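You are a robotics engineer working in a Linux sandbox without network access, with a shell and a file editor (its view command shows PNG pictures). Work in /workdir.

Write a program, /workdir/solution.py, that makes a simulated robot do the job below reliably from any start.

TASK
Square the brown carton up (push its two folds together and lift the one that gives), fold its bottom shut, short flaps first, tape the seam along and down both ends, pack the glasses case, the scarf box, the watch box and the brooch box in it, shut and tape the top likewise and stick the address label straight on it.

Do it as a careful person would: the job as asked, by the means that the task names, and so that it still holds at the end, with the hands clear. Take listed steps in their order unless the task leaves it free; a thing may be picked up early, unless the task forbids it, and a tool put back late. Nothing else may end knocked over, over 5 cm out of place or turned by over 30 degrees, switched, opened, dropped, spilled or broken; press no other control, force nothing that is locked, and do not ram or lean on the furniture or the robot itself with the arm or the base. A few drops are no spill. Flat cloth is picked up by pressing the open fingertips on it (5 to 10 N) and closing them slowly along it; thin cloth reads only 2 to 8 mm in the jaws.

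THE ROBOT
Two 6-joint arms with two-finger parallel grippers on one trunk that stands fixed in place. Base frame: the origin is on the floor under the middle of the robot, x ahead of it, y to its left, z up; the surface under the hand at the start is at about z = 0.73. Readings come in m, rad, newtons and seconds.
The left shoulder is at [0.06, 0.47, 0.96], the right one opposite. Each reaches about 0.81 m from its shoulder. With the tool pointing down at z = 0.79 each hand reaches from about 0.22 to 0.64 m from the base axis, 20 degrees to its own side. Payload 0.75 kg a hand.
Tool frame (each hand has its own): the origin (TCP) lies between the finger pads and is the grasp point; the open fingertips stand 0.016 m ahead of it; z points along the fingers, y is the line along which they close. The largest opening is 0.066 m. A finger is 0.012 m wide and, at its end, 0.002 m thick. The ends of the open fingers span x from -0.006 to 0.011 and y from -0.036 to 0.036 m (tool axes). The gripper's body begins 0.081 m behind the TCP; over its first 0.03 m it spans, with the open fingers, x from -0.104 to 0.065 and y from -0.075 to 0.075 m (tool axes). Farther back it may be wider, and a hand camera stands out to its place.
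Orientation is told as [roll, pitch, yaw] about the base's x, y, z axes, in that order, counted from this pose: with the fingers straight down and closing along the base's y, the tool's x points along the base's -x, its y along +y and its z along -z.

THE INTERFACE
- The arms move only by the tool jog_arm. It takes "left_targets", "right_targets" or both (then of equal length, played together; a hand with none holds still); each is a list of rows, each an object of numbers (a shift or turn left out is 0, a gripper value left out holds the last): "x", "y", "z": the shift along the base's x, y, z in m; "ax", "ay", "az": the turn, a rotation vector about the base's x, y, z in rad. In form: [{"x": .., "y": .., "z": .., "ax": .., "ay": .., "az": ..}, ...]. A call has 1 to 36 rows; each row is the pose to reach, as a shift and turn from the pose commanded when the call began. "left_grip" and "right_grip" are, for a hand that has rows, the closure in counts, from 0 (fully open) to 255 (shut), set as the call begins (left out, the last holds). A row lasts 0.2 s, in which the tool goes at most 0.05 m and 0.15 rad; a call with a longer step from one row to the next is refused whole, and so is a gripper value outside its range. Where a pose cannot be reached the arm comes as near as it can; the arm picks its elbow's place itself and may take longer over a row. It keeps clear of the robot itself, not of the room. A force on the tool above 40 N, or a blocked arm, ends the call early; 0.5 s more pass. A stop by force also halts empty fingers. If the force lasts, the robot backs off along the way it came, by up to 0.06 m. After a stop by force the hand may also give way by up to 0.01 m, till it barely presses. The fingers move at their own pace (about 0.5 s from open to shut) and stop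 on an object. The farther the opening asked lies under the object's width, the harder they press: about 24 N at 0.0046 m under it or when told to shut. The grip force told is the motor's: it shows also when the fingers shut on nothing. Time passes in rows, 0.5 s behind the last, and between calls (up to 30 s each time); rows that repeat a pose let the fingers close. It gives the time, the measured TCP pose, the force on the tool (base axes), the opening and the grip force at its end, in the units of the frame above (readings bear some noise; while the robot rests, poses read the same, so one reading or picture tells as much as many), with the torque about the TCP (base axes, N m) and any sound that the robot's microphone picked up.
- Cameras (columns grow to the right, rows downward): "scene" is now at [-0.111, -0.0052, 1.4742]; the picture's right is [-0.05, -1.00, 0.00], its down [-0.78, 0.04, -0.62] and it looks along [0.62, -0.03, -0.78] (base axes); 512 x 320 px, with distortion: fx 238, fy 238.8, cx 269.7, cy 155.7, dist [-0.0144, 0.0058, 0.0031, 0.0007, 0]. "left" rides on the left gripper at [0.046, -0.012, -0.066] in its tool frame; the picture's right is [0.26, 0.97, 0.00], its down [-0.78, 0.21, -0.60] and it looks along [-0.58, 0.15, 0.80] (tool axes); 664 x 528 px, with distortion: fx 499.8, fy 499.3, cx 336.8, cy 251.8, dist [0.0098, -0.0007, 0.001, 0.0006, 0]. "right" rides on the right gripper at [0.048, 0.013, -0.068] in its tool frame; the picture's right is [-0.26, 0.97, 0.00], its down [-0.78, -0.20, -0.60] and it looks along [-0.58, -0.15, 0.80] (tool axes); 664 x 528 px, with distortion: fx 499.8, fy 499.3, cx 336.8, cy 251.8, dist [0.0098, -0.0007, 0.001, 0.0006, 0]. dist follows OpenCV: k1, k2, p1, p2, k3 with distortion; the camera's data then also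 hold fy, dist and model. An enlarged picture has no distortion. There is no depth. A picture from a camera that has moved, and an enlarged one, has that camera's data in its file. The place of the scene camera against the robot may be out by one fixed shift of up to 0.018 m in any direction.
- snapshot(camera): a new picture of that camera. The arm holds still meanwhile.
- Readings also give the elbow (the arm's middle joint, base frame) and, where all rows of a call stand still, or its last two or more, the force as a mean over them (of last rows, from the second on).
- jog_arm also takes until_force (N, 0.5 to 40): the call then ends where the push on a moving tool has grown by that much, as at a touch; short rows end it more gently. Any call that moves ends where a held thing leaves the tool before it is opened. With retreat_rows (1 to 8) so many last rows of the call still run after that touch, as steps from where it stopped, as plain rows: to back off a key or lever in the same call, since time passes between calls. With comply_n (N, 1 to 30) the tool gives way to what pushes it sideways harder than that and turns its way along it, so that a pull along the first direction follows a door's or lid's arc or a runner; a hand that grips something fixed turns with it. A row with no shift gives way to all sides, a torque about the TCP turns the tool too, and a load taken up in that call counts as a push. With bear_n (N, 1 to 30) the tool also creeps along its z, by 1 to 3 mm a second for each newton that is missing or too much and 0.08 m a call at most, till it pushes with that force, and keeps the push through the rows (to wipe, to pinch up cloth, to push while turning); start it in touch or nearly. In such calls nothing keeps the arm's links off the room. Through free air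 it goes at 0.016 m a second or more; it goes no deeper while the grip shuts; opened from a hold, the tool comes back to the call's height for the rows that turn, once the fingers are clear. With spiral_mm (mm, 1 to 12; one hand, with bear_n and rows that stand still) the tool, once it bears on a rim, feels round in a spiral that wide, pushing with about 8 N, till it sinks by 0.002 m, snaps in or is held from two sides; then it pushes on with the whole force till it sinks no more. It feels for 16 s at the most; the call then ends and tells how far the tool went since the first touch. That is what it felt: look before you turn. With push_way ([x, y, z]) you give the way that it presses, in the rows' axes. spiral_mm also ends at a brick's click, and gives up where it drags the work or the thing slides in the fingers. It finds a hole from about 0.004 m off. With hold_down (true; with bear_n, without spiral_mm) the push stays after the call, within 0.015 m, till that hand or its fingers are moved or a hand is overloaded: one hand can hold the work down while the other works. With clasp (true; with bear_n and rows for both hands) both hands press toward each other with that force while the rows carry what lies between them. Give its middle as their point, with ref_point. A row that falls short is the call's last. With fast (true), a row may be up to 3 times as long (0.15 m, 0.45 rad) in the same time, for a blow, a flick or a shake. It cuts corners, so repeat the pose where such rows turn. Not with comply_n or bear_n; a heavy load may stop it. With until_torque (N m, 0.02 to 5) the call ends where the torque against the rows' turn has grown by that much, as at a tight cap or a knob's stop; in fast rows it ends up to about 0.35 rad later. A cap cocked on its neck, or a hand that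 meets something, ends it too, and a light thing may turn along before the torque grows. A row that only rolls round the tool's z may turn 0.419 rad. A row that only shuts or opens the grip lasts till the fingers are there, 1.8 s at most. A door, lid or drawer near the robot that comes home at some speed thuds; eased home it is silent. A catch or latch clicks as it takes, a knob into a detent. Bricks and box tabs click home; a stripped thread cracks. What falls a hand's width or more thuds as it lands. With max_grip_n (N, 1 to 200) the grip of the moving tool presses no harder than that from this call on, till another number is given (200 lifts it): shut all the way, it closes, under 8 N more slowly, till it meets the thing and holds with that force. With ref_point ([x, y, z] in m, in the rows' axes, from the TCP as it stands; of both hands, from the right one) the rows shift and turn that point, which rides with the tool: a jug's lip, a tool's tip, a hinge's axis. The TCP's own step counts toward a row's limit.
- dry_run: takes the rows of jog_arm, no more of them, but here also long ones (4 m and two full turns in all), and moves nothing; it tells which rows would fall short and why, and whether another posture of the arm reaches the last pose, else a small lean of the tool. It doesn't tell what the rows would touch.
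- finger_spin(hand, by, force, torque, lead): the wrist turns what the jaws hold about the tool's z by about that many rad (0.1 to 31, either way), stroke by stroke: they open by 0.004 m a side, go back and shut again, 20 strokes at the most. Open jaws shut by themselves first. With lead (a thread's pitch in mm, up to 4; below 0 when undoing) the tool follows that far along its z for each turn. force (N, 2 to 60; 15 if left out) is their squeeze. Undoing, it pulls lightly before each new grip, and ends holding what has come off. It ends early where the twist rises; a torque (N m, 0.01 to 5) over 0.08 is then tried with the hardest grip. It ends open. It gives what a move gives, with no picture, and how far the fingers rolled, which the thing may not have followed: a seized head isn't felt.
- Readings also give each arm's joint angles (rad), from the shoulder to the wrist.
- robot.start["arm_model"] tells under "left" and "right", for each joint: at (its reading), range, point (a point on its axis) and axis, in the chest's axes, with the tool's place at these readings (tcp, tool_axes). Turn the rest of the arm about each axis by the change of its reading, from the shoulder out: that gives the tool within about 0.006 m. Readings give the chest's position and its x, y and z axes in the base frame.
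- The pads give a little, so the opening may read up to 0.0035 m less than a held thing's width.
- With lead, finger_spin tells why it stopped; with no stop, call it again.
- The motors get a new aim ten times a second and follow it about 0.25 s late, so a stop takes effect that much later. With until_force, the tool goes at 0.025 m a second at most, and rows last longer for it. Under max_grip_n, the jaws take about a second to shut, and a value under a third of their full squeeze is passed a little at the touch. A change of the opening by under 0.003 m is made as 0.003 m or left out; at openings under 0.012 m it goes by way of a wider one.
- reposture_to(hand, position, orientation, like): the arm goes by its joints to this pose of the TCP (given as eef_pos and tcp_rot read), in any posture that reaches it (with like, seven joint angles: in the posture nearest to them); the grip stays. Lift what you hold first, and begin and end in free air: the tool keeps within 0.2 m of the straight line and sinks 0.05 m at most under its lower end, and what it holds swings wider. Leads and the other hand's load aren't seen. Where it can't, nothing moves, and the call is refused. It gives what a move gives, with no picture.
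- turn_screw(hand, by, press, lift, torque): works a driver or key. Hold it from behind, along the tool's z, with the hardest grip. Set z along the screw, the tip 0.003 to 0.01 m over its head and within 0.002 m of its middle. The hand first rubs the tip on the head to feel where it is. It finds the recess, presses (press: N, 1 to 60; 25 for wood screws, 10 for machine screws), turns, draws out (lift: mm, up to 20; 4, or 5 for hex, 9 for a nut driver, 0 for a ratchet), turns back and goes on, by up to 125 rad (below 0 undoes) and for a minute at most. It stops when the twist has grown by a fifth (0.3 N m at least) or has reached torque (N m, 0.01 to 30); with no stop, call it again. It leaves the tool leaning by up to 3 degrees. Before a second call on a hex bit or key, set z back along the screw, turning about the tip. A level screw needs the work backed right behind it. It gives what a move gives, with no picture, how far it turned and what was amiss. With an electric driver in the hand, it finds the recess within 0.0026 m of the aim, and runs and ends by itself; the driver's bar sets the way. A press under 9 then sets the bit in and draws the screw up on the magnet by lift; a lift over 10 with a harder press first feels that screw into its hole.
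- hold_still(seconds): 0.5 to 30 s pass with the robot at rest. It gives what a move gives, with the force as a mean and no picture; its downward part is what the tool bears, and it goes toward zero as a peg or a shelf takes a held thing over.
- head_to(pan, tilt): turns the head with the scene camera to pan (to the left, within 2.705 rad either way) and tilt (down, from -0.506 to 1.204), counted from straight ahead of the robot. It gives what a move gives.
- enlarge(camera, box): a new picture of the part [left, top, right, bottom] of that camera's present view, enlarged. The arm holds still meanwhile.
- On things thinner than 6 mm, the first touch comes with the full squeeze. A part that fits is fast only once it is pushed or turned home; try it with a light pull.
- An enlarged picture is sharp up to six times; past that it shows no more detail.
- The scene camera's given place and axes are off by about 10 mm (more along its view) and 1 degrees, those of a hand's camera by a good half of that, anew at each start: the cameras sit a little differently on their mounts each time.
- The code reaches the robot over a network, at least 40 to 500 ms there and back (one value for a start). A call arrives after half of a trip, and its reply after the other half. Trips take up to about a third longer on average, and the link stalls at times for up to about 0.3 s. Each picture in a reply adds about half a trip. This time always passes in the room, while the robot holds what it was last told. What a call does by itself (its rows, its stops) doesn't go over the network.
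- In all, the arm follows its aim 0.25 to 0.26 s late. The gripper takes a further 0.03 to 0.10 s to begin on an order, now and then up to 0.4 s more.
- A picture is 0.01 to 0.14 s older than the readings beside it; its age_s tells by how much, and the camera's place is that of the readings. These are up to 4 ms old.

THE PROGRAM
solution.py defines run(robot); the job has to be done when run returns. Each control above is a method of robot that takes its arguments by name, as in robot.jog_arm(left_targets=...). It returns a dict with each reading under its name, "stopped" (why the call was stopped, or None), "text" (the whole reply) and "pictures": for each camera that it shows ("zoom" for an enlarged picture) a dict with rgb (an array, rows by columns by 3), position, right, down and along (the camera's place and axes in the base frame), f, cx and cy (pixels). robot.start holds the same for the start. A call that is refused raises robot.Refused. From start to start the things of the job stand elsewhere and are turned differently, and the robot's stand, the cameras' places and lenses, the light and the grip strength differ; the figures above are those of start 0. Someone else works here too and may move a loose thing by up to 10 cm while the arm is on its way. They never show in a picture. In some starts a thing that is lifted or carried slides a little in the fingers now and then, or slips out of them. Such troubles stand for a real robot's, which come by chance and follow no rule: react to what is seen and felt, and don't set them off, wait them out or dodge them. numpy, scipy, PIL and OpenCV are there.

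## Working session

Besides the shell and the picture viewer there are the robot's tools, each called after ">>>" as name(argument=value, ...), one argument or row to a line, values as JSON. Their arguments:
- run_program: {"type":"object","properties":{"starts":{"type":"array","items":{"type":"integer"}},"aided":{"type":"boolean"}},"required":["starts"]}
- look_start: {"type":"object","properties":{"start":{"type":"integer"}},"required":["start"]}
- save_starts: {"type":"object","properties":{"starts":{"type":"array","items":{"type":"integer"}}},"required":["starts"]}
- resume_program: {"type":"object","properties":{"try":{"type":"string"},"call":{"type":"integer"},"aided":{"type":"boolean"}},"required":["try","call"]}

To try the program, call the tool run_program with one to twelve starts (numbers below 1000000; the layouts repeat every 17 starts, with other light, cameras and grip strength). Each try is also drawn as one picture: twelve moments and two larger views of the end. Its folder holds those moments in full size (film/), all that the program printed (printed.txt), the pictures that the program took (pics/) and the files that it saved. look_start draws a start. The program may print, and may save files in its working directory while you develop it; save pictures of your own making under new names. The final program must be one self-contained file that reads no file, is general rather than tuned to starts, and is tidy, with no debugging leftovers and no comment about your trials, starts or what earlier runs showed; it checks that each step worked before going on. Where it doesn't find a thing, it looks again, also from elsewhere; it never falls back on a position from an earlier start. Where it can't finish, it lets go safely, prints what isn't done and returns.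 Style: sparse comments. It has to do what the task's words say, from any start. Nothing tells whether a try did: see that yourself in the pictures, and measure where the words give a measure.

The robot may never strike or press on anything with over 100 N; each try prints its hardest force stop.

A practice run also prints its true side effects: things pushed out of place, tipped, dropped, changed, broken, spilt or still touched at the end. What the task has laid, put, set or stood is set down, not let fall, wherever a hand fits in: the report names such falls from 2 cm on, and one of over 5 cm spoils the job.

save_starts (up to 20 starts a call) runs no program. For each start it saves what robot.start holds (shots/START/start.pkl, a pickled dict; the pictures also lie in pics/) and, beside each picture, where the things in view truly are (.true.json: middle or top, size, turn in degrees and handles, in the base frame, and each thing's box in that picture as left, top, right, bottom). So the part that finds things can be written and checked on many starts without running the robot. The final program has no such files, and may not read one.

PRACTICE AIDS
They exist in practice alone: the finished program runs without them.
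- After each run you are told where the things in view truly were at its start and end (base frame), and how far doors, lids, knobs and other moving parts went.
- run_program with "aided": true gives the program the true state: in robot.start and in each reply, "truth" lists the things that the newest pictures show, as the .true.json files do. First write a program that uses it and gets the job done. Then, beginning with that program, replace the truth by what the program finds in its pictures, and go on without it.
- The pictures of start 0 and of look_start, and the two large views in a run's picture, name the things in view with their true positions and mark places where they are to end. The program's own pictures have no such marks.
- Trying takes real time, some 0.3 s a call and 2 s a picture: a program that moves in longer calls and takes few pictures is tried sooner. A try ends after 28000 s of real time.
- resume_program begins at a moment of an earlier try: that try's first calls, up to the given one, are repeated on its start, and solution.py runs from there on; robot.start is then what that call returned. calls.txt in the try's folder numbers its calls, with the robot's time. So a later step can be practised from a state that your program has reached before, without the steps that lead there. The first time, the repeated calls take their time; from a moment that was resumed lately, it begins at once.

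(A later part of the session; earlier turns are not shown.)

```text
truly, at the start (base frame, m): brown carton middle [0.487, -0.145, 0.732], turned -90.0 degrees; glasses case middle [0.453, 0.105, 0.748], turned -89.0 degrees; brown carton inside top [0.442, -0.145, 0.818], turned -90.0 degrees; scarf box middle [0.554, 0.086, 0.745], turned -89.0 degrees; watch box middle [0.367, 0.055, 0.75], turned -88.0 degrees; brooch box middle [0.336, 0.226, 0.744], turned 38.0 degrees; address label middle [0.65, 0.115, 0.805], turned -90.0 degrees; brown carton left bottom flap middle [0.397, -0.11, 0.739], turned to 0.0 degrees (shut 90.0, open 0.0); brown carton front bottom flap middle [0.393, -0.145, 0.732], turned to 0.0 degrees (shut 90.0, open 0.0); brown carton left wall middle [0.487, -0.11, 0.739], turned to 2.0 degrees (shut 90.0, open 0.0); brown carton back bottom flap middle [0.393, -0.315, 0.742], turned to 0.0 degrees (shut 90.0, open 0.0); brown carton back wall middle [0.487, -0.315, 0.742], turned to 178.0 degrees (shut 90.0, open 0.0); brown carton left top flap middle [0.577, -0.11, 0.739], turned to 0.0 degrees (shut 90.0, open 0.0); brown carton front top flap middle [0.581, -0.145, 0.732], turned to 0.0 degrees (shut 90.0, open 0.0); phone bridge middle [0.567, 0.295, 0.747], turned -90.0 degrees; brown carton back top flap middle [0.581, -0.315, 0.742], turned to 0.0 degrees (shut 90.0, open 0.0)
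truly, at the end (base frame, m): brown carton middle [0.381, -0.293, 0.866], turned -39.0 degrees; glasses case middle [0.453, 0.105, 0.748], turned -89.0 degrees; brown carton inside top [0.436, -0.226, 0.911], turned -39.0 degrees; scarf box middle [0.554, 0.086, 0.745], turned -89.0 degrees; watch box middle [0.367, 0.055, 0.75], turned -88.0 degrees; brooch box middle [0.336, 0.226, 0.744], turned 38.0 degrees; address label middle [0.65, 0.115, 0.805], turned -90.0 degrees; battery pack middle [0.392, 0.49, 0.753], turned -86.0 degrees; purple turntable middle [0.382, 0.655, 0.739], turned -90.0 degrees; red tape gun middle [0.509, -0.564, 0.759], turned 11.0 degrees; side rail middle [0.567, 0.512, 0.747], turned -90.0 degrees; side rail middle [0.567, 0.462, 0.747], turned -90.0 degrees; light bar middle [0.567, 0.411, 0.752], turned 0.0 degrees; bar rest middle [0.567, 0.4, 0.736], turned -90.0 degrees; light bar middle [0.567, 0.359, 0.752], turned 0.0 degrees; brown carton front bottom flap middle [0.408, -0.26, 0.918], turned to 89.4 degrees (shut 90.0, open 0.0)
truly, parts that move: brown carton left bottom flap turns from 90 (shut) to 0 (open) degrees: 0 at the start, 0 to 147.9 on the way, 89.7 at the end; brown carton front bottom flap turns from 90 (shut) to 0 (open) degrees: 0 at the start, -1.2 to 90.5 on the way, 89.4 at the end; brown carton left wall turns from 90 (shut) to 0 (open) degrees: 2 at the start, 2 to 135 on the way, 89.7 at the end; brown carton back bottom flap turns from 90 (shut) to 0 (open) degrees: 0 at the start, -1.2 to 90.5 on the way, 89.9 at the end; brown carton back wall turns from 90 (shut) to 0 (open) degrees: 178 at the start, 45 to 178 on the way, 90.3 at the end; brown carton left top flap turns from 90 (shut) to 0 (open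) degrees: 0 at the start, 0 to 0 on the way, 0 at the end; brown carton front top flap turns from 90 (shut) to 0 (open) degrees: 0 at the start, 0 to 3.9 on the way, 1.2 at the end; brown carton back top flap turns from 90 (shut) to 0 (open) degrees: 0 at the start, -1.7 to 1.5 on the way, -1.4 at the end
MARK gun call 667 t=1413.2
FAILED shut and tape the bottom

start 7: the program ran to its end; ended at 1807 s after 1036 calls; force stops 1, the hardest at 45 N; side effects: none; picture: runs/104_start7/film.png
truly, at the start (base frame, m): glasses case middle [0.357, 0.092, 0.748], turned -89.0 degrees; brown carton inside top [0.258, -0.192, 0.818], turned -76.0 degrees; scarf box middle [0.433, 0.111, 0.745], turned -85.0 degrees; watch box middle [0.274, 0.158, 0.75], turned 4.0 degrees; brooch box middle [0.34, 0.301, 0.744], turned -82.0 degrees; address label middle [0.531, 0.078, 0.805], turned -76.0 degrees; brown carton left top flap middle [0.38, -0.126, 0.739], turned to 0.0 degrees (shut 90.0, open 0.0); brown carton front top flap middle [0.392, -0.159, 0.732], turned to 0.0 degrees (shut 90.0, open 0.0); brown carton left wall middle [0.293, -0.148, 0.739], turned to 2.0 degrees (shut 90.0, open 0.0); label feeder middle [0.556, 0.084, 0.767], turned -76.0 degrees; phone bridge middle [0.467, 0.295, 0.747], turned -90.0 degrees; brown carton back top flap middle [0.433, -0.324, 0.742], turned to 0.0 degrees (shut 90.0, open 0.0); brown carton left bottom flap middle [0.205, -0.169, 0.739], turned to 0.0 degrees (shut 90.0, open 0.0); brown carton back wall middle [0.342, -0.347, 0.742], turned to 178.0 degrees (shut 90.0, open 0.0); brown carton front bottom flap middle [0.21, -0.204, 0.732], turned to 0.0 degrees (shut 90.0, open 0.0);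 light bar middle [0.467, 0.359, 0.752], turned 0.0 degrees
truly, at the end (base frame, m): brown carton middle [0.363, -0.248, 0.782], turned 155.0 degrees; scarf box middle [0.343, -0.189, 0.752], turned -24.0 degrees; address label middle [0.412, -0.126, 0.835], turned -113.0 degrees; battery pack middle [0.292, 0.49, 0.753], turned -86.0 degrees; side rail middle [0.467, 0.512, 0.747], turned -90.0 degrees; side rail middle [0.467, 0.462, 0.747], turned -90.0 degrees; purple turntable middle [0.282, 0.655, 0.739], turned -90.0 degrees; light bar middle [0.467, 0.411, 0.752], turned 0.0 degrees; red tape gun middle [0.423, -0.521, 0.759], turned 18.0 degrees; bar rest middle [0.467, 0.4, 0.736], turned -90.0 degrees; light bar middle [0.467, 0.359, 0.752], turned 0.0 degrees; orange t-shirt middle [0.49, -0.809, 0.76], its own corners (two of the hem, then the upper outer ends) [[0.503, -0.843, 0.737], [0.507, -0.816, 0.731], [0.575, -0.751, 0.731], [0.389, -0.837, 0.731]], the middle of its top edge [0.472, -0.765, 0.732], 21% lying open; phone bridge middle [0.467, 0.295, 0.747], turned -90.0 degrees
truly, parts that move: brown carton left top flap turns from 90 (shut) to 0 (open) degrees: 0 at the start, 0 to 121 on the way, 90 at the end; brown carton front top flap turns from 90 (shut) to 0 (open) degrees: 0 at the start, -84.5 to 90.3 on the way, 90 at the end; brown carton left wall turns from 90 (shut) to 0 (open) degrees: 2 at the start, 2 to 135 on the way, 88.5 at the end; brown carton back top flap turns from 90 (shut) to 0 (open) degrees: 0 at the start, -86 to 90.3 on the way, 90.2 at the end; brown carton left bottom flap turns from 90 (shut) to 0 (open) degrees: 0 at the start, 0 to 148.1 on the way, 89.7 at the end; brown carton back wall turns from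 90 (shut) to 0 (open) degrees: 178 at the start, 45 to 178 on the way, 91.5 at the end; brown carton front bottom flap turns from 90 (shut) to 0 (open) degrees: 0 at the start, -1.5 to 90.4 on the way, 90 at the end; brown carton back bottom flap turns from 90 (shut) to 0 (open) degrees: 0 at the start, -1.5 to 90.3 on the way, 90 at the end
MARK 12:stick_the_label_on cpu 2 call 1036 t=1807.2
label 0.9927588 [-0.614  4.082  0.   ] 1.3660108307695908

start 8: the program ran to its end; ended at 1917 s after 973 calls; force stops 4, the hardest at 50 N; side effects: none; picture: runs/104_start8/film.png
truly, at the start (base frame, m): brown carton middle [0.487, -0.145, 0.732], turned -90.0 degrees; glasses case middle [0.451, 0.083, 0.748], turned 80.0 degrees; brown carton inside top [0.442, -0.145, 0.818], turned -90.0 degrees; scarf box middle [0.565, 0.132, 0.745], turned 87.0 degrees; watch box middle [0.367, 0.055, 0.75], turned -88.0 degrees; brooch box middle [0.34, 0.246, 0.744], turned -116.0 degrees; address label middle [0.65, 0.115, 0.805], turned -90.0 degrees; brown carton back bottom flap middle [0.393, -0.315, 0.742], turned to 0.0 degrees (shut 90.0, open 0.0); brown carton front bottom flap middle [0.393, -0.145, 0.732], turned to 0.0 degrees (shut 90.0, open 0.0); brown carton back wall middle [0.487, -0.315, 0.742], turned to 178.0 degrees (shut 90.0, open 0.0); brown carton left bottom flap middle [0.397, -0.11, 0.739], turned to 0.0 degrees (shut 90.0, open 0.0); brown carton left wall middle [0.487, -0.11, 0.739], turned to 2.0 degrees (shut 90.0, open 0.0); brown carton back top flap middle [0.581, -0.315, 0.742], turned to 0.0 degrees (shut 90.0, open 0.0); brown carton front top flap middle [0.581, -0.145, 0.732], turned to 0.0 degrees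 (shut 90.0, open 0.0); brown carton left top flap middle [0.577, -0.11, 0.739], turned to 0.0 degrees (shut 90.0, open 0.0); phone bridge middle [0.567, 0.295, 0.747], turned -90.0 degrees
truly, at the end (base frame, m): brown carton middle [0.462, -0.318, 0.866], turned -23.0 degrees; glasses case middle [0.467, 0.05, 0.748], turned 89.0 degrees; brown carton inside top [0.496, -0.239, 0.911], turned -23.0 degrees; scarf box middle [0.565, 0.132, 0.745], turned 87.0 degrees; watch box middle [0.367, 0.055, 0.75], turned -88.0 degrees; brooch box middle [0.34, 0.246, 0.744], turned -116.0 degrees; address label middle [0.65, 0.115, 0.805], turned -90.0 degrees; battery pack middle [0.392, 0.49, 0.753], turned -86.0 degrees; purple turntable middle [0.382, 0.655, 0.739], turned -90.0 degrees; red tape gun middle [0.506, -0.572, 0.759], turned 9.0 degrees; side rail middle [0.567, 0.512, 0.747], turned -90.0 degrees; side rail middle [0.567, 0.462, 0.747], turned -90.0 degrees; light bar middle [0.567, 0.411, 0.752], turned 0.0 degrees; bar rest middle [0.567, 0.4, 0.736], turned -90.0 degrees; light bar middle [0.567, 0.359, 0.752], turned 0.0 degrees; brown carton front bottom flap middle [0.479, -0.279, 0.918], turned to 88.5 degrees (shut 90.0, open 0.0)
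truly, parts that move: brown carton back bottom flap turns from 90 (shut) to 0 (open) degrees: 0 at the start, -1.7 to 90.3 on the way, 89.9 at the end; brown carton front bottom flap turns from 90 (shut) to 0 (open) degrees: 0 at the start, -1.5 to 90.3 on the way, 88.5 at the end; brown carton back wall turns from 90 (shut) to 0 (open) degrees: 178 at the start, 45 to 178 on the way, 88.2 at the end; brown carton left bottom flap turns from 90 (shut) to 0 (open) degrees: 0 at the start, 0 to 141.2 on the way, 89.7 at the end; brown carton left wall turns from 90 (shut) to 0 (open) degrees: 2 at the start, 2 to 135 on the way, 91.8 at the end; brown carton back top flap turns from 90 (shut) to 0 (open) degrees: 0 at the start, -5.6 to 4.3 on the way, 0.1 at the end; brown carton front top flap turns from 90 (shut) to 0 (open) degrees: 0 at the start, -1.2 to 7 on the way, 1.4 at the end; brown carton left top flap turns from 90 (shut) to 0 (open) degrees: 0 at the start, 0 to 0.5 on the way, 0.3 at the end
MARK off call 943 t=1848.6
FAILED shut and tape the bottom

start 9: the program ran to its end; ended at 954 s after 481 calls; force stops 0; side effects: none; picture: runs/104_start9/film.png
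truly, at the start (base frame, m): brown carton middle [0.421, -0.106, 0.732], turned -63.0 degrees; glasses case middle [0.422, 0.194, 0.748], turned -94.0 degrees; brown carton inside top [0.381, -0.126, 0.818], turned -63.0 degrees; scarf box middle [0.526, 0.178, 0.745], turned 94.0 degrees; watch box middle [0.317, 0.079, 0.75], turned 25.0 degrees; brooch box middle [0.319, 0.221, 0.744], turned -66.0 degrees; address label middle [0.616, 0.109, 0.805], turned -83.0 degrees; brown carton left bottom flap middle [0.325, -0.115, 0.739], turned to 0.0 degrees (shut 90.0, open 0.0); brown carton front bottom flap middle [0.338, -0.148, 0.732], turned to 0.0 degrees (shut 90.0, open 0.0); brown carton left wall middle [0.405, -0.074, 0.739], turned to 2.0 degrees (shut 90.0, open 0.0); brown carton back bottom flap middle [0.414, -0.3, 0.742], turned to 0.0 degrees (shut 90.0, open 0.0); brown carton back wall middle [0.498, -0.257, 0.742], turned to 178.0 degrees (shut 90.0, open 0.0); brown carton left top flap middle [0.486, -0.034, 0.739], turned to 0.0 degrees (shut 90.0, open 0.0); brown carton front top flap middle [0.505, -0.063, 0.732], turned to 0.0 degrees (shut 90.0, open 0.0); brown carton back top flap middle [0.582, -0.215, 0.742], turned to 0.0 degrees (shut 90.0, open 0.0); phone bridge middle [0.517, 0.345, 0.747], turned -90.0 degrees
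truly, at the end (base frame, m): brown carton middle [0.448, -0.285, 0.866], turned -24.0 degrees; glasses case middle [0.422, 0.194, 0.748], turned -94.0 degrees; brown carton inside top [0.483, -0.206, 0.911], turned -24.0 degrees; scarf box middle [0.526, 0.178, 0.745], turned 94.0 degrees; watch box middle [0.311, 0.086, 0.75], turned 24.0 degrees; brooch box middle [0.319, 0.221, 0.744], turned -66.0 degrees; address label middle [0.616, 0.109, 0.805], turned -83.0 degrees; battery pack middle [0.342, 0.54, 0.753], turned -86.0 degrees; side rail middle [0.517, 0.512, 0.747], turned -90.0 degrees; light bar middle [0.517, 0.461, 0.752], turned 0.0 degrees; side rail middle [0.517, 0.562, 0.747], turned -90.0 degrees; light bar middle [0.517, 0.409, 0.752], turned 0.0 degrees; bar rest middle [0.517, 0.45, 0.736], turned -90.0 degrees; purple turntable middle [0.332, 0.705, 0.739], turned -90.0 degrees; phone bridge middle [0.517, 0.345, 0.747], turned -90.0 degrees; orange t-shirt middle [0.54, -0.759, 0.76], its own corners (two of the hem, then the upper outer ends) [[0.553, -0.793, 0.737], [0.557, -0.766, 0.731], [0.625, -0.701, 0.731], [0.439, -0.787, 0.731]], the middle of its top edge [0.522, -0.715, 0.732], 21% lying open
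truly, parts that move: brown carton left bottom flap turns from 90 (shut) to 0 (open) degrees: 0 at the start, 0 to 147.3 on the way, 90 at the end; brown carton front bottom flap turns from 90 (shut) to 0 (open) degrees: 0 at the start, -1.5 to 90.3 on the way, 89.6 at the end; brown carton left wall turns from 90 (shut) to 0 (open) degrees: 2 at the start, 2 to 135 on the way, 89.3 at the end; brown carton back bottom flap turns from 90 (shut) to 0 (open) degrees: 0 at the start, -1.5 to 90.3 on the way, 90.2 at the end; brown carton back wall turns from 90 (shut) to 0 (open) degrees: 178 at the start, 45 to 178 on the way, 90.7 at the end; brown carton left top flap turns from 90 (shut) to 0 (open) degrees: 0 at the start, 0 to 0.1 on the way, 0 at the end; brown carton front top flap turns from 90 (shut) to 0 (open) degrees: 0 at the start, -0.2 to 3.6 on the way, 1.5 at the end; brown carton back top flap turns from 90 (shut) to 0 (open) degrees: 0 at the start, -1.2 to 2.3 on the way, 0.4 at the end
MARK 5:shut_and_tape_the_bottom cpu 18 call 451 t=912.4
FAILED turn it upright

start 10: the program ran to its end; ended at 1127 s after 524 calls; force stops 0; side effects: none; picture: runs/104_start10/film.png
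truly, at the start (base frame, m): brown carton middle [0.474, -0.123, 0.732], turned -88.0 degrees; glasses case middle [0.405, 0.118, 0.748], turned -89.0 degrees; brown carton inside top [0.43, -0.125, 0.818], turned -88.0 degrees; scarf box middle [0.506, 0.125, 0.745], turned -87.0 degrees; watch box middle [0.312, 0.147, 0.75], turned -97.0 degrees; brooch box middle [0.47, 0.269, 0.744], turned 126.0 degrees; address label middle [0.632, 0.178, 0.805], turned -73.0 degrees; brown carton left bottom flap middle [0.383, -0.091, 0.739], turned to 0.0 degrees (shut 90.0, open 0.0); brown carton front bottom flap middle [0.381, -0.126, 0.732], turned to 0.0 degrees (shut 90.0, open 0.0); brown carton left wall middle [0.473, -0.088, 0.739], turned to 2.0 degrees (shut 90.0, open 0.0); brown carton back bottom flap middle [0.386, -0.296, 0.742], turned to 0.0 degrees (shut 90.0, open 0.0); brown carton back wall middle [0.48, -0.293, 0.742], turned to 178.0 degrees (shut 90.0, open 0.0); brown carton left top flap middle [0.563, -0.085, 0.739], turned to 0.0 degrees (shut 90.0, open 0.0); brown carton front top flap middle [0.568, -0.12, 0.732], turned to 0.0 degrees (shut 90.0, open 0.0); brown carton back top flap middle [0.574, -0.29, 0.742], turned to 0.0 degrees (shut 90.0, open 0.0); phone bridge middle [0.517, 0.345, 0.747], turned -90.0 degrees
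truly, at the end (base frame, m): brown carton middle [0.414, -0.273, 0.866], turned -26.0 degrees; glasses case middle [0.405, 0.118, 0.748], turned -89.0 degrees; brown carton inside top [0.453, -0.195, 0.911], turned -26.0 degrees; scarf box middle [0.506, 0.125, 0.745], turned -87.0 degrees; watch box middle [0.312, 0.147, 0.75], turned -97.0 degrees; brooch box middle [0.47, 0.269, 0.744], turned 126.0 degrees; address label middle [0.632, 0.178, 0.805], turned -73.0 degrees; battery pack middle [0.342, 0.54, 0.753], turned -86.0 degrees; side rail middle [0.517, 0.512, 0.747], turned -90.0 degrees; light bar middle [0.517, 0.461, 0.752], turned 0.0 degrees; side rail middle [0.517, 0.562, 0.747], turned -90.0 degrees; light bar middle [0.517, 0.409, 0.752], turned 0.0 degrees; bar rest middle [0.517, 0.45, 0.736], turned -90.0 degrees; red tape gun middle [0.338, -0.422, 0.757], turned 60.0 degrees; orange t-shirt middle [0.54, -0.759, 0.76], its own corners (two of the hem, then the upper outer ends) [[0.553, -0.793, 0.737], [0.557, -0.766, 0.731], [0.625, -0.701, 0.731], [0.439, -0.787, 0.731]], the middle of its top edge [0.522, -0.715, 0.732], 21% lying open; phone bridge middle [0.517, 0.345, 0.747], turned -90.0 degrees
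truly, parts that move: brown carton left bottom flap turns from 90 (shut) to 0 (open) degrees: 0 at the start, 0 to 145.7 on the way, 90 at the end; brown carton front bottom flap turns from 90 (shut) to 0 (open) degrees: 0 at the start, -1.7 to 90.3 on the way, 89.5 at the end; brown carton left wall turns from 90 (shut) to 0 (open) degrees: 2 at the start, 2 to 135 on the way, 89 at the end; brown carton back bottom flap turns from 90 (shut) to 0 (open) degrees: 0 at the start, -1.5 to 90.3 on the way, 90.3 at the end; brown carton back wall turns from 90 (shut) to 0 (open) degrees: 178 at the start, 45 to 178 on the way, 91 at the end; brown carton left top flap turns from 90 (shut) to 0 (open) degrees: 0 at the start, 0 to 0 on the way, 0 at the end; brown carton front top flap turns from 90 (shut) to 0 (open) degrees: 0 at the start, 0 to 4.8 on the way, 1.6 at the end; brown carton back top flap turns from 90 (shut) to 0 (open) degrees: 0 at the start, -3 to 1.1 on the way, -0.9 at the end
MARK off call 476 t=1018.7
FAILED shut and tape the bottom

start 11: the program ran to its end; ended at 823 s after 443 calls; force stops 0; side effects: none; picture: runs/104_start11/film.png
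truly, at the start (base frame, m): brown carton middle [0.487, -0.145, 0.732], turned -90.0 degrees; glasses case middle [0.448, 0.16, 0.748], turned 99.0 degrees; brown carton inside top [0.442, -0.145, 0.818], turned -90.0 degrees; scarf box middle [0.549, 0.12, 0.745], turned -71.0 degrees; watch box middle [0.34, 0.099, 0.75], turned -162.0 degrees; brooch box middle [0.35, 0.181, 0.744], turned 118.0 degrees; address label middle [0.65, 0.115, 0.805], turned -90.0 degrees; brown carton left bottom flap middle [0.397, -0.11, 0.739], turned to 0.0 degrees (shut 90.0, open 0.0); brown carton front bottom flap middle [0.393, -0.145, 0.732], turned to 0.0 degrees (shut 90.0, open 0.0); brown carton left wall middle [0.487, -0.11, 0.739], turned to 2.0 degrees (shut 90.0, open 0.0); brown carton back bottom flap middle [0.393, -0.315, 0.742], turned to 0.0 degrees (shut 90.0, open 0.0); brown carton back wall middle [0.487, -0.315, 0.742], turned to 178.0 degrees (shut 90.0, open 0.0); brown carton left top flap middle [0.577, -0.11, 0.739], turned to 0.0 degrees (shut 90.0, open 0.0); brown carton front top flap middle [0.581, -0.145, 0.732], turned to 0.0 degrees (shut 90.0, open 0.0); brown carton back top flap middle [0.581, -0.315, 0.742], turned to 0.0 degrees (shut 90.0, open 0.0)
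truly, at the end (base frame, m): brown carton middle [0.432, -0.268, 0.866], turned -26.0 degrees; glasses case middle [0.448, 0.16, 0.748], turned 99.0 degrees; brown carton inside top [0.47, -0.19, 0.911], turned -26.0 degrees; scarf box middle [0.549, 0.12, 0.745], turned -71.0 degrees; watch box middle [0.34, 0.099, 0.75], turned -162.0 degrees; brooch box middle [0.35, 0.181, 0.744], turned 118.0 degrees; address label middle [0.65, 0.115, 0.805], turned -90.0 degrees; battery pack middle [0.392, 0.49, 0.753], turned -86.0 degrees; purple turntable middle [0.382, 0.655, 0.739], turned -90.0 degrees; red tape gun middle [0.505, -0.565, 0.759], turned 9.0 degrees; side rail middle [0.567, 0.512, 0.747], turned -90.0 degrees; side rail middle [0.567, 0.462, 0.747], turned -90.0 degrees; light bar middle [0.567, 0.411, 0.752], turned 0.0 degrees; bar rest middle [0.567, 0.4, 0.736], turned -90.0 degrees; light bar middle [0.567, 0.359, 0.752], turned 0.0 degrees; orange t-shirt middle [0.59, -0.809, 0.76], its own corners (two of the hem, then the upper outer ends) [[0.603, -0.843, 0.737], [0.607, -0.816, 0.731], [0.675, -0.751, 0.731], [0.489, -0.837, 0.731]], the middle of its top edge [0.572, -0.765, 0.732], 21% lying open
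truly, parts that move: brown carton left bottom flap turns from 90 (shut) to 0 (open) degrees: 0 at the start, 0 to 147.9 on the way, 90 at the end; brown carton front bottom flap turns from 90 (shut) to 0 (open) degrees: 0 at the start, -1.8 to 90.3 on the way, 89.7 at the end; brown carton left wall turns from 90 (shut) to 0 (open) degrees: 2 at the start, 2 to 135 on the way, 91.3 at the end; brown carton back bottom flap turns from 90 (shut) to 0 (open) degrees: 0 at the start, -2.8 to 90.3 on the way, 90.3 at the end; brown carton back wall turns from 90 (shut) to 0 (open) degrees: 178 at the start, 45 to 178 on the way, 88.7 at the end; brown carton left top flap turns from 90 (shut) to 0 (open) degrees: 0 at the start, 0 to 0 on the way, 0 at the end; brown carton front top flap turns from 90 (shut) to 0 (open) degrees: 0 at the start, 0 to 5.8 on the way, 1.4 at the end; brown carton back top flap turns from 90 (shut) to 0 (open) degrees: 0 at the start, -2.9 to 1.6 on the way, -0 at the end
MARK 5:shut_and_tape_the_bottom cpu 15 call 413 t=785.4
FAILED turn it upright
```

```bash
cd /workdir && for k in 0 1 2 3 4 5 6 7 8 9 10 11; do echo "== $k $(grep VARIANT runs/104_start$k/log.txt)"; grep -E "^Trouble|^\[|again|cells|CRASH|FAILED" runs/104_start$k/log.txt | grep -v "^\[[0-9]" | cut -c1-170 | sed 's/   cells //; s/\. / /g' | tr '\n' '|' | cut -c1-1500; echo; done
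```

```text
== 0 VARIANT 88 0.16 2.2
[-1 -1 -1.]|[ 1  1  1  1  1  1  1  1  1 -1.]|[-1 -1 -1.]|[0.9 0.9 0.5]|[1 1 1 1 1 1 1 1 1 1.]|[ 1  1 -1.]|[0.9 0.8 0.3]|[1 1 1 1 1 1 1 1 1 1.]|[ 1  1 -1.]|[0.9 0.8 0.3]|[1 1 1 1 1 1 1 1 1 1.]|[ 1  1 -1.]|Trouble: the scarf box is not seen as it should be|['pack:247', 'items_left:216', 'find_item:276', '_s:113', 'search:315']|[-1  -1  -0.9]|[1 1 1 1 1 1 1 1 1 1.]|[-1  -1   0.8]|[1 1 1.]|[1 1 1 1 1 1 1 1 1 1.]|[-1  -1   0.7]|[1 1 1.]|[1 1 1 1 1 1 1 1 1 1.]|[ 1  -1   0.8]|[1 1 1.]|[1 1 1 1 1 1 1 1 1 1.]|[0.9 0.9 0.8]|

== 1 VARIANT 84 0.16 2.2
[ 0.9  0.8 -1 ]|[1 1 1 1 1 1 1 1 1 1.]|[-1 -1 -1.]|[0.9 0.8 0.4]|[1 1 1 1 1 1 1 1 1 1.]|[-1 -1 -1.]|[1  0.9 0.6]|[1 1 1 1 1 1 1 1 1 1.]|[ 1 -1 -1.]|[0.9 0.8 0.4]|[1 1 1 1 1 1 1 1 1 1.]|[1 1 1.]|Trouble: the left hand cannot reach [ 0.52 -0.08  0.89]|['turn_up:36', 'turn_over:228', 'clasp:198', 'approach:298', 'hover:194', 'travel:234', 'follow:117', 'told:108']|Trouble: the left hand cannot reach [ 0.52 -0.08  0.89]|['turn_up:36', 'turn_over:228', 'clasp:198', 'approach:298', 'hover:194', 'travel:234', 'follow:117', 'told:108']|Trouble: the left hand cannot reach [ 0.52 -0.08  0.89]|['turn_up:36', 'turn_over:228', 'clasp:198', 'approach:298', 'hover:194', 'travel:234', 'follow:117', 'told:108']|FAILED turn it upright|

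== 2 VARIANT 84 0.16 2.2
Trouble: the address label is not seen as it should be|['take_stock:321', '_s:113', 'search:315']|Trouble: the address label is not seen as it should be|['take_stock:321', '_s:113', 'search:315']|Trouble: the address label is not seen as it should be|['take_stock:321', '_s:113', 'search:315']|FAILED find the things|

== 3 VARIANT 84 0.08 2.2
[1 1 1.]|[1 1 1 1 1 1 1 1 1 1.]|[-1 -1 -1.]|[1 1 1.]|[1 1 1 1 1 1 1 1 1 1.]|[-1 -1 -1.]|[1 1 1.]|[1 1 1 1 1 1 1 1 1 1.]|[-1 -1 -1.]|[1 1 1.]|[1 1 1 1 1 1 1 1 1 1.]|[-1 -1 -1.]|Trouble: the tape does not cover the seam and both ends|['<lambda>:44', 'seal:28', 'tape_seam:291']|[1 1 1 1 1 1 1 1 1 1.]|[1 1 1.]|[1 1 1 1 1 1 1 1 1 1.]|[-1 -1 -1.]|[1 1 1.]|[1 1 1 1 1 1 1 1 1 1.]|[-1 -1 -1.]|[1  1  0.9]|[1 1 1 1 1 1 1 1 1 1.]|[-1 -1 -1.]|[ 0.2 -0.4 -0.7]|[1 1 1 1 1 1 1 1 1 1.]|[-1 -1 -1.]|Trouble: the tape does not cover the seam and both ends|['<lambda>:44', 'seal:28', 'tape_seam:291']|[1 1 1 1 1 1 1 1 1 1.]|Trouble: stopped in row 15 (right hand): the arm was blocked; the commanded pose is now the measured one|['<lambda>:44', 'seal:28', 'tape_seam:283', 'strip:236', 'far_end:159', 'roll:111', 'line:147', 'follow:137']|FAILED shut and tape the bottom|

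== 4 VARIANT 88 0.08 2.2
[0.9 0.7 0.3]|[1 1 1 1 1 1 1 1 1 1.]|[-1 -1 -1.]|[1  0.8 0.4]|[1 1 1 1 1 1 1 1 1 1.]|[ 1  1 -1.]|[1  0.9 0.6]|[1 1 1 1 1 1 1 1 1 1.]|[1 1 1.]|[1  0.9 1 ]|[1 1 1 1 1 1 1 1 1 1.]|[-1  -1   0.1]|[1  0.9 1 ]|[1 1 1 1 1 1 1 1 1 1.]|[ 0.4  0.1 -0 ]|[1  0.9 1 ]|[1 1 1 1 1 1 1 1 1 1.]|[ 0.5 -0.1  0.3]|[1  0.9 1 ]|[1 1 1 1 1 1 1 1 1 1.]|[0.3 0.1 0.5]|Trouble: the tape does not cover the seam and both ends|['<lambda>:50', 'seal:28', 'tape_seam:291']|[1 1 1 1 1 1 1 1 1 1.]|['<lambda>:50', 'seal:28', 'tape_seam:283', 'strip:238', 'seam:197', 'bear:182']|[1 1 1 1 1 1 1 1 1 1.]|Trouble: the tape gun is not seen as it should be|['<lambda>:50', 'seal:28', 'tape_seam:281', 'fetch_gun:62', 'approach:300', 'find:43', '_s:113', 'search:315']|FAILED shut and tape the top|

== 5 VARIANT 84 0.08 1.5
[1 1 1.]|[1 1 1 1 1 1 1 1 1 1.]|[-1 -1 -1.]|[1 1 1.]|[1 1 1 1 1 1 1 1 1 1.]|[-0.9 -1  -1 ]|[1 1 1.]|[1 1 1 1 1 1 1 1 1 1.]|[-1 -1 -1.]|[1 1 1.]|[1 1 1 1 1 1 1 1 1 1.]|[-1 -1 -1.]|Trouble: the tape does not cover the seam and both ends|['<lambda>:44', 'seal:28', 'tape_seam:291']|[1 1 1 1 1 1 1 1 1 1.]|[1 1 1.]|[1 1 1 1 1 1 1 1 1 1.]|[-1 -1 -1.]|[1 1 1.]|[1 1 1 1 1 1 1 1 1 1.]|[ 1  1 -1.]|[1 1 1.]|[1 1 1 1 1 1 1 1 1 1.]|[ 1  1 -1.]|[0.9 0.9 0.8]|[1 1 1 1 1 1 1 1 1 1.]|[ 1  1 -1.]|Trouble: the left hand cannot reach [ 0.52 -0.05  0.91]|['turn_up:36', 'turn_over:228', 'clasp:198', 'approach:298', 'hover:194', 'travel:234', 'follow:117', 'told:108']|Trouble: the left hand cannot reach [ 0.52 -0.05  0.91]|['turn_up:36', 'turn_over:228', 'clasp:198', 'approach:298', 'hover:194', 'travel:234', 'follow:117', 'told:108']|Trouble: the left hand cannot reach [ 0.52 -0.05  0.91]|['turn_up:36', 'turn_over:228', 'clasp:198', 'approach:298', 'hover:194', 'travel:234', 'follow:117', 'told:108']|FAILED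 turn it upright|

== 6 VARIANT 84 0.16 1.5
[1 1 1.]|[1 1 1 1 1 1 1 1 1 1.]|[-1 -1 -1.]|[1 1 1.]|[1 1 1 1 1 1 1 1 1 1.]|[-1 -1 -1.]|[1  1  0.4]|[1 1 1 1 1 1 1 1 1 1.]|[-1 -1 -1.]|[1  1  0.3]|[1 1 1 1 1 1 1 1 1 1.]|[-1 -1 -1.]|Trouble: the tape does not cover the seam and both ends|['<lambda>:44', 'seal:28', 'tape_seam:291']|[1 1 1 1 1 1 1 1 1 1.]|[1  1  0.5]|[1 1 1 1 1 1 1 1 1 1.]|[-1 -1 -1.]|[1  1  0.2]|[1 1 1 1 1 1 1 1 1 1.]|[-1 -1 -1.]|[ 1   1  -0.2]|[1 1 1 1 1 1 1 1 1 1.]|[-1 -1 -1.]|['<lambda>:44', 'seal:28', 'tape_seam:283', 'strip:236', 'far_end:163', 'bear:182']|[1 1 1 1 1 1 1 1 1 1.]|['<lambda>:44', 'seal:28', 'tape_seam:283', 'strip:236', 'far_end:163', 'bear:182']|FAILED shut and tape the bottom|

== 7 VARIANT 84 0.08 2.2
Squaring again: stopped in row 13 (left hand): the force on the tool passed its limit at 45 N (the readings are from after the stop); the commanded pose is now the measur|[-1 -1 -1.]|[1 1 1 1 1 1 1 1 1 1.]|[-1 -1 -1.]|[-1 -1 -1.]|[1 1 1 1 1 1 1 1 1 1.]|[-1 -1 -1.]|[0  0.2 0.4]|[1 1 1 1 1 1 1 1 1 1.]|[1 1 1.]|['<lambda>:44', 'seal:28', 'tape_seam:283', 'strip:236', 'far_end:163', 'bear:182']|[1 1 1 1 1 1 1 1 1 1.]|[0.4 0.7 0.8]|[1 1 1 1 1 1 1 1 1 1.]|[1 1 1.]|[1 1 1.]|[1 1 1 1 1 1 1 1 1 1.]|[-1  -1   0.9]|[1 1 1.]|[1 1 1 1 1 1 1 1 1 1.]|[0.9 0.9 0.8]|

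== 8 VARIANT 88 0.16 1.5
Squaring again: stopped in row 2 (left hand): the force on the tool passed its limit at 45 N (the readings are from after the stop); the commanded pose is now the measure|Squaring again: stopped in row 2 (left hand): the force on the tool passed its limit at 48 N (the readings are from after the stop); the commanded pose is now the measure|Squaring again: stopped in row 2 (left hand): the force on the tool passed its limit at 46 N (the readings are from after the stop); the commanded pose is now the measure|Squaring again: the left hand cannot reach [ 0.45 -0.05  0.79]|Squaring again: the left hand cannot reach [ 0.44 -0.06  0.74]|Squaring again: stopped in row 2 (left hand): the force on the tool passed its limit at 50 N (the readings are from after the stop); the commanded pose is now the measure|[1 1 1.]|[1 1 1 1 1 1 1 1 1 1.]|[-1 -1 -1.]|[1  1  0.6]|[1 1 1 1 1 1 1 1 1 1.]|[-1 -1 -1.]|[1  1  0.6]|[1 1 1 1 1 1 1 1 1 1.]|[-1 -1 -1.]|[1  1  0.7]|[1 1 1 1 1 1 1 1 1 1.]|[-1 -1 -1.]|Trouble: the tape does not cover the seam and both ends|['<lambda>:44', 'seal:28', 'tape_seam:291']|[1 1 1 1 1 1 1 1 1 1.]|[1  1  0.7]|[1 1 1 1 1 1 1 1 1 1.]|[-1 -1 -1.]|[ 0.2 -0.5 -0.5]|[1 1 1 1 1 1 1 1 1 1.]|[-1 -1 -1.]|['<lambda>:44', 'seal:28', 'tape_seam:283', 'strip:236', 'far_end:163', 'bear:182']|[1 1 1 1 1 1 1 1 1 1.]|[1  1  0.7]|[1 1 1 1 1 1 1 1 1 1.]|[-1 -1 -1.]|[1  1  0.8]|[1 1 1 1 1 1 1 1 1 1.]|[-1 -1 -1.]|[1  0.9 0.6]|[1 1 1 1 1 1 1 1 1 1.]|[-1 -1 -1.]|[1  0.9 0.7]|[1 1 1 1 1 1 1 1 1 1.

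== 9 VARIANT 84 0.16 2.2
Squaring again: stopped in row 3 (right hand): the arm was blocked (hand on something outside); the commanded pose is now the measured one|Squaring again: stopped in row 4 (right hand): the arm was blocked (hand on something outside); the commanded pose is now the measured one|[1  1  0.6]|[1 1 1 1 1 1 1 1 1 1.]|[-1 -1 -1.]|[1  1  0.2]|[1 1 1 1 1 1 1 1 1 1.]|[-1 -1 -1.]|[1  1  0.8]|[1 1 1 1 1 1 1 1 1 1.]|[-1 -1 -1.]|[0.9 0.9 0.5]|[1 1 1 1 1 1 1 1 1 1.]|[1 1 1.]|Trouble: the left hand cannot reach [ 0.55 -0.05  0.91]|['turn_up:36', 'turn_over:228', 'clasp:198', 'approach:298', 'hover:194', 'travel:234', 'follow:117', 'told:108']|Trouble: the left hand cannot reach [ 0.55 -0.05  0.91]|['turn_up:36', 'turn_over:228', 'clasp:198', 'approach:298', 'hover:194', 'travel:234', 'follow:117', 'told:108']|Trouble: the left hand cannot reach [ 0.55 -0.05  0.91]|['turn_up:36', 'turn_over:228', 'clasp:198', 'approach:298', 'hover:194', 'travel:234', 'follow:117', 'told:108']|FAILED turn it upright|

== 10 VARIANT 88 0.16 1.5
[1 1 1.]|[1 1 1 1 1 1 1 1 1 1.]|[-1 -1 -1.]|[1 1 1.]|[1 1 1 1 1 1 1 1 1 1.]|[-1 -1 -1.]|[1 1 1.]|[1 1 1 1 1 1 1 1 1 1.]|[-1 -1 -1.]|[1 1 1.]|[1 1 1 1 1 1 1 1 1 1.]|[-1 -1 -1.]|Trouble: the tape does not cover the seam and both ends|['<lambda>:44', 'seal:28', 'tape_seam:291']|[1 1 1 1 1 1 1 1 1 1.]|Trouble: stopped in row 11 (right hand): the held thing left the tool; the commanded pose is now the measured one|['<lambda>:44', 'seal:28', 'tape_seam:284', 'put_gun_back:76', 'go:241', 'travel:234', 'follow:137']|[1 1 1 1 1 1 1 1 1 1.]|Trouble: the tape gun is not seen as it should be|['<lambda>:44', 'seal:28', 'tape_seam:281', 'fetch_gun:62', 'approach:300', 'find:43', '_s:113', 'search:315']|FAILED shut and tape the bottom|

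== 11 VARIANT 88 0.08 2.2
[1 1 1.]|[1 1 1 1 1 1 1 1 1 1.]|[-1 -1 -1.]|[1 1 1.]|[1 1 1 1 1 1 1 1 1 1.]|[-1 -1 -1.]|[1  0.9 1 ]|[1 1 1 1 1 1 1 1 1 1.]|[-1 -1 -1.]|[0.9 0.9 0.9]|[1 1 1 1 1 1 1 1 1 1.]|[1 1 1.]|Trouble: the left hand cannot reach [ 0.54 -0.05  0.91]|['turn_up:36', 'turn_over:228', 'clasp:198', 'approach:298', 'hover:194', 'travel:234', 'follow:117', 'told:108']|Trouble: the left hand cannot reach [ 0.54 -0.05  0.91]|['turn_up:36', 'turn_over:228', 'clasp:198', 'approach:298', 'hover:194', 'travel:234', 'follow:117', 'told:108']|Trouble: the left hand cannot reach [ 0.54 -0.05  0.91]|['turn_up:36', 'turn_over:228', 'clasp:198', 'approach:298', 'hover:194', 'travel:234', 'follow:117', 'told:108']|FAILED turn it upright|
```

```bash
cd /workdir && for k in 0 1 4 5 7 9 11; do echo "== $k $(grep VARIANT runs/104_start$k/log.txt)"; awk '/MARK off/{f=1;s="";c=0} f&&/slid|down/{sub(/rock [-0-9.]+ /,"");sub(/tilt.*box/,"");s=s $0} f&&/heard/{s=s" "$3$4$5} f&&/cells/{c++; if(c==3){print s,$0;f=0}}' runs/104_start$k/log.txt | sed 's/  */ /g; s/\[ /[/g' | cut -c1-230 | head -8; done
```

```text
== 0 VARIANT 88 0.16 2.2
 slid n [-136 -0 -5] TRUE [-136 -1 -14] tw -4.1 droop 2.8 roll 5 [406 -170] snap down n [-131 1 -57] TRUE [-137 -2 -69] tw -6.3 droop 2.7 roll 6 [407 -170] cells [-1. -1. -1.]
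 slid n [-133 -0 -7] TRUE [-135 -1 -9] tw -3.7 droop 1.1 roll -1 [410 -173] rip down n [-129 -0 -61] TRUE [-135 -5 -65] tw -4.8 droop 0.1 roll 2 [410 -173] snap cells [1. 1. -1.]
 slid n [-136 6 -8] TRUE [-136 2 -6] tw -4.0 droop 0.6 roll 2 [420 -176] rip down n [-132 6 -60] TRUE [-137 -5 -60] tw -5.7 droop -0.5 roll 5 [420 -176] snap cells [1. 1. -1.]
 slid n [-135 -3 -7] TRUE [-135 -5 -5] tw -4.0 droop 1.9 roll 2 [430 -179] rip,snap down n [-127 0 -55] TRUE [-140 -31 -54] tw -6.3 droop -4.9 roll 12 [431 -180] cells [1. 1. -1.]
 slid n [-137 2 -8] TRUE [-135 -2 -9] tw -3.9 droop 2.6 roll 7 [407 -174] down n [-133 1 -61] TRUE [-137 -5 -64] tw -5.0 droop 2.5 roll 8 [407 -174] snap cells [-1. -1. 0.8]
 slid n [-137 2 -10] TRUE [-135 1 -13] tw -3.8 droop 3.2 roll 5 [407 -173] snap down n [-133 2 -62] TRUE [-147 -42 -62] tw -6.1 droop -7.2 roll 17 [407 -174] cells [-1. -1. 0.7]
 slid n [-140 6 -10] TRUE [-135 2 -7] tw -4.2 droop 0.7 roll 3 [407 -174] rip down n [-137 7 -63] TRUE [-136 -3 -62] tw -5.6 droop -0.3 roll 6 [407 -174] snap cells [1. -1. 0.8]
 slid n [-140 -4 -8] TRUE [-134 -0 -8] tw -5.1 droop 2.5 roll 1 [407 -174] rip,snap down n [-138 -1 -57] TRUE [-140 -24 -56] tw -6.3 droop -3.5 roll 11 [407 -174] cells [0.9 0.9 0.8]
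== 1 VARIANT 84 0.16 2.2
 slid n [-137 -1 -10] TRUE [-135 7 0] tw 1.7 droop 1.1 roll -2 [427 -182] down n [-127 -1 -62] TRUE [-134 1 -61] tw -2.1 droop 0.4 roll -1 [428 -182] snap cells [-1. -1. -1.]
 slid n [-137 -1 -10] TRUE [-135 5 -4] tw 0.4 droop 0.7 roll -2 [435 -186] down n [-130 -1 -60] TRUE [-136 1 -63] tw -2.9 droop 0.7 roll 1 [435 -186] snap cells [-1. -1. -1.]
 slid n [-134 8 -4] TRUE [-134 11 4] tw -0.1 droop 1.1 roll -0 [451 -192] rip down n [-127 5 -58] TRUE [-135 6 -57] tw -3.0 droop 1.2 roll 1 [452 -192] snap cells [1. -1. -1.]
 slid n [-135 -3 -7] TRUE [-134 -3 3] tw 0.1 droop 0.4 roll 1 [467 -200] rip,rip,rip down n [-127 -4 -56] TRUE [-135 -4 -54] tw -3.3 droop 0.9 roll 3 [467 -200] snap cells [1. 1. 1.]
== 4 VARIANT 88 0.08 2.2
 slid n [-135 0 -9] TRUE [-135 -6 -7] tw -3.1 droop 0.8 roll 5 [423 -177] down n [-132 -0 -62] TRUE [-135 -7 -62] tw -4.0 droop 0.5 roll 5 [423 -177] snap cells [-1. -1. -1.]
 slid n [-137 5 -7] TRUE [-136 6 -6] tw -3.6 droop 0.7 roll 2 [433 -180] rip down n [-133 3 -59] TRUE [-134 3 -57] tw -3.9 droop 0.2 roll 2 [433 -180] snap cells [1. 1. -1.]
 slid n [-136 6 -8] TRUE [-135 9 -8] tw -3.8 droop 1.7 roll 2 [443 -184] rip,rip down n [-133 5 -61] TRUE [-136 5 -63] tw -4.5 droop 1.0 roll 3 [443 -184] snap cells [1. 1. 1.]
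 slid n [-139 3 -8] TRUE [-134 2 -9] tw -2.7 droop 0.2 roll 4 [408 -175] down n [-133 3 -61] TRUE [-136 1 -67] tw -5.3 droop 0.1 roll 3 [408 -175] snap cells [-1. -1. 0.1]
 slid n [-140 0 -10] TRUE [-135 7 -9] tw -3.5 droop 2.6 roll 2 [410 -176] rip,rip,snap, down n [-139 1 -63] TRUE [-136 3 -64] tw -4.4 droop 1.5 roll 4 [410 -176] snap cells [0.4 0.1 -0. ]
 slid n [-137 5 -8] TRUE [-136 7 -8] tw -3.8 droop 2.1 roll 3 [415 -177] rip,rip,snap, down n [-134 6 -62] TRUE [-136 6 -63] tw -4.6 droop 1.5 roll 4 [415 -177] rip,snap cells [0.5 -0.1 0.3]
 slid n [-138 -6 -11] TRUE [-134 -8 -8] tw -3.5 droop 0.7 roll 6 [419 -179] rip,rip,rip, down n [-135 -4 -64] TRUE [-137 -6 -63] tw -4.6 droop 0.2 roll 6 [419 -179] snap cells [0.3 0.1 0.5]
== 5 VARIANT 84 0.08 1.5
 slid n [-136 0 -8] TRUE [-134 1 -5] tw -3.2 droop 0.3 roll 2 [430 -175] down n [-133 -0 -64] TRUE [-134 -0 -61] tw -3.2 droop 0.0 roll 2 [430 -175] snap cells [-1. -1. -1.]
 slid n [-137 1 -5] TRUE [-136 3 -0] tw -2.7 droop 0.6 roll 1 [441 -180] down n [-131 0 -59] TRUE [-135 0 -57] tw -4.6 droop 0.8 roll 4 [441 -180] snap cells [-0.9 -1. -1. ]
 slid n [-135 6 -7] TRUE [-135 5 -5] tw -2.7 droop 1.2 roll 3 [454 -184] down n [-132 8 -60] TRUE [-137 5 -60] tw -4.2 droop 1.2 roll 4 [455 -184] snap cells [-1. -1. -1.]
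 slid n [-136 -3 -6] TRUE [-136 -3 -2] tw -3.0 droop 0.7 roll 4 [465 -190] down n [-132 -5 -59] TRUE [-135 -5 -58] tw -4.2 droop 1.1 roll 4 [466 -190] snap cells [-1. -1. -1.]
 slid n [-137 0 -8] TRUE [-137 -6 -9] tw -2.9 droop -1.4 roll 5 [444 -201] down n [-133 -1 -63] TRUE [-136 -7 -66] tw -3.7 droop -1.6 roll 6 [444 -202] snap cells [-1. -1. -1.]
 slid n [-135 1 -8] TRUE [-138 -16 -3] tw -3.0 droop -3.0 roll 11 [453 -209] snap,rip,snap down n [-128 -0 -61] TRUE [-141 -23 -60] tw -5.4 droop -4.3 roll 11 [454 -208] cells [1. 1. -1.]
 slid n [-135 4 -8] TRUE [-139 -12 -2] tw -2.7 droop -2.4 roll 12 [465 -215] down n [-122 3 -59] TRUE [-139 -14 -54] tw -3.3 droop -3.2 roll 12 [470 -224] snap cells [1. 1. -1.]
 slid n [-134 -4 -6] TRUE [-139 -19 1] tw -2.5 droop -2.8 roll 11 [480 -234] down n [-120 -7 -57] TRUE [-140 -22 -50] tw -2.8 droop -2.8 roll 11 [490 -243] snap cells [1. 1. -1.]
== 7 VARIANT 84 0.08 2.2
 slid n [-139 0 -5] TRUE [-135 -7 -1] tw -0.8 droop 0.0 roll 6 [417 -177] down n [-132 -1 -57] TRUE [-135 -8 -59] tw -3.5 droop 0.6 roll 7 [417 -177] snap cells [-1. -1. -1.]
 slid n [-136 1 -10] TRUE [-136 -3 -8] tw -1.3 droop 1.3 roll 6 [422 -179] down n [-127 -1 -61] TRUE [-137 -7 -66] tw -4.8 droop 1.4 roll 9 [422 -179] cells [-1. -1. -1.]
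 slid n [-136 7 -7] TRUE [-136 4 -7] tw -3.8 droop 0.8 roll 4 [429 -181] rip,rip down n [-132 7 -61] TRUE [-135 1 -61] tw -4.5 droop 0.2 roll 5 [429 -181] snap cells [1. 1. 1.]
 slid n [-133 -1 -4] TRUE [-135 -2 -2] tw -3.3 droop 2.2 roll 6 [419 -179] rip down n [-131 1 -56] TRUE [-135 -1 -55] tw -3.5 droop 2.0 roll 7 [420 -179] snap cells [1. 1. 1.]
 slid n [-139 2 -10] TRUE [-138 -7 -8] tw -3.8 droop -0.2 roll 10 [398 -169] down n [-138 1 -64] TRUE [-137 -7 -61] tw -3.9 droop 0.0 roll 10 [398 -169] snap cells [-1. -1. 0.9]
 slid n [-140 -0 -8] TRUE [-135 -8 -5] tw -3.5 droop -0.4 roll 9 [398 -169] snap,rip,snap down n [-131 -2 -57] TRUE [-137 -11 -61] tw -6.8 droop -0.6 roll 9 [398 -169] cells [0.9 0.9 0.8]
== 9 VARIANT 84 0.16 2.2
 slid n [-133 2 -8] TRUE [-136 -0 -2] tw -1.1 droop -0.8 roll -1 [432 -184] down n [-125 0 -59] TRUE [-137 -6 -61] tw -4.3 droop -1.2 roll 2 [432 -184] snap cells [-1. -1. -1.]
 slid n [-141 3 -8] TRUE [-135 -0 0] tw -0.8 droop -0.8 roll 0 [447 -188] down n [-132 1 -59] TRUE [-135 -1 -57] tw -3.6 droop 0.2 roll 2 [447 -189] snap cells [-1. -1. -1.]
 slid n [-137 6 -10] TRUE [-135 14 -2] tw 0.3 droop 1.0 roll -2 [468 -198] down n [-123 4 -59] TRUE [-136 6 -63] tw -5.0 droop 0.4 roll 1 [469 -198] snap cells [-1. -1. -1.]
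 slid n [-134 -4 -7] TRUE [-136 -4 -2] tw -2.4 droop -0.4 roll 1 [483 -206] rip,rip down n [-128 -4 -59] TRUE [-135 -8 -58] tw -4.4 droop -1.0 roll 3 [483 -206] snap cells [1. 1. 1.]
== 11 VARIANT 88 0.08 2.2
 slid n [-137 2 -8] TRUE [-135 2 -2] tw -1.1 droop 1.6 roll 0 [430 -172] down n [-131 0 -61] TRUE [-136 -2 -60] tw -3.4 droop 1.4 roll 2 [430 -172] snap cells [-1. -1. -1.]
 slid n [-135 0 -9] TRUE [-136 -1 -2] tw -0.9 droop 1.6 roll 1 [443 -178] down n [-129 1 -61] TRUE [-136 -2 -60] tw -3.6 droop 1.6 roll 4 [443 -178] snap cells [-1. -1. -1.]
 slid n [-136 6 -5] TRUE [-137 4 0] tw -0.8 droop 1.5 roll 2 [457 -183] down n [-129 5 -57] TRUE [-135 3 -57] tw -3.4 droop 2.0 roll 4 [457 -183] snap cells [-1. -1. -1.]
 slid n [-134 -5 -9] TRUE [-137 -4 -5] tw -2.4 droop 1.7 roll 3 [468 -188] rip,rip down n [-129 -4 -60] TRUE [-137 -10 -61] tw -4.2 droop 0.4 roll 6 [468 -188] snap cells [1. 1. 1.]
```

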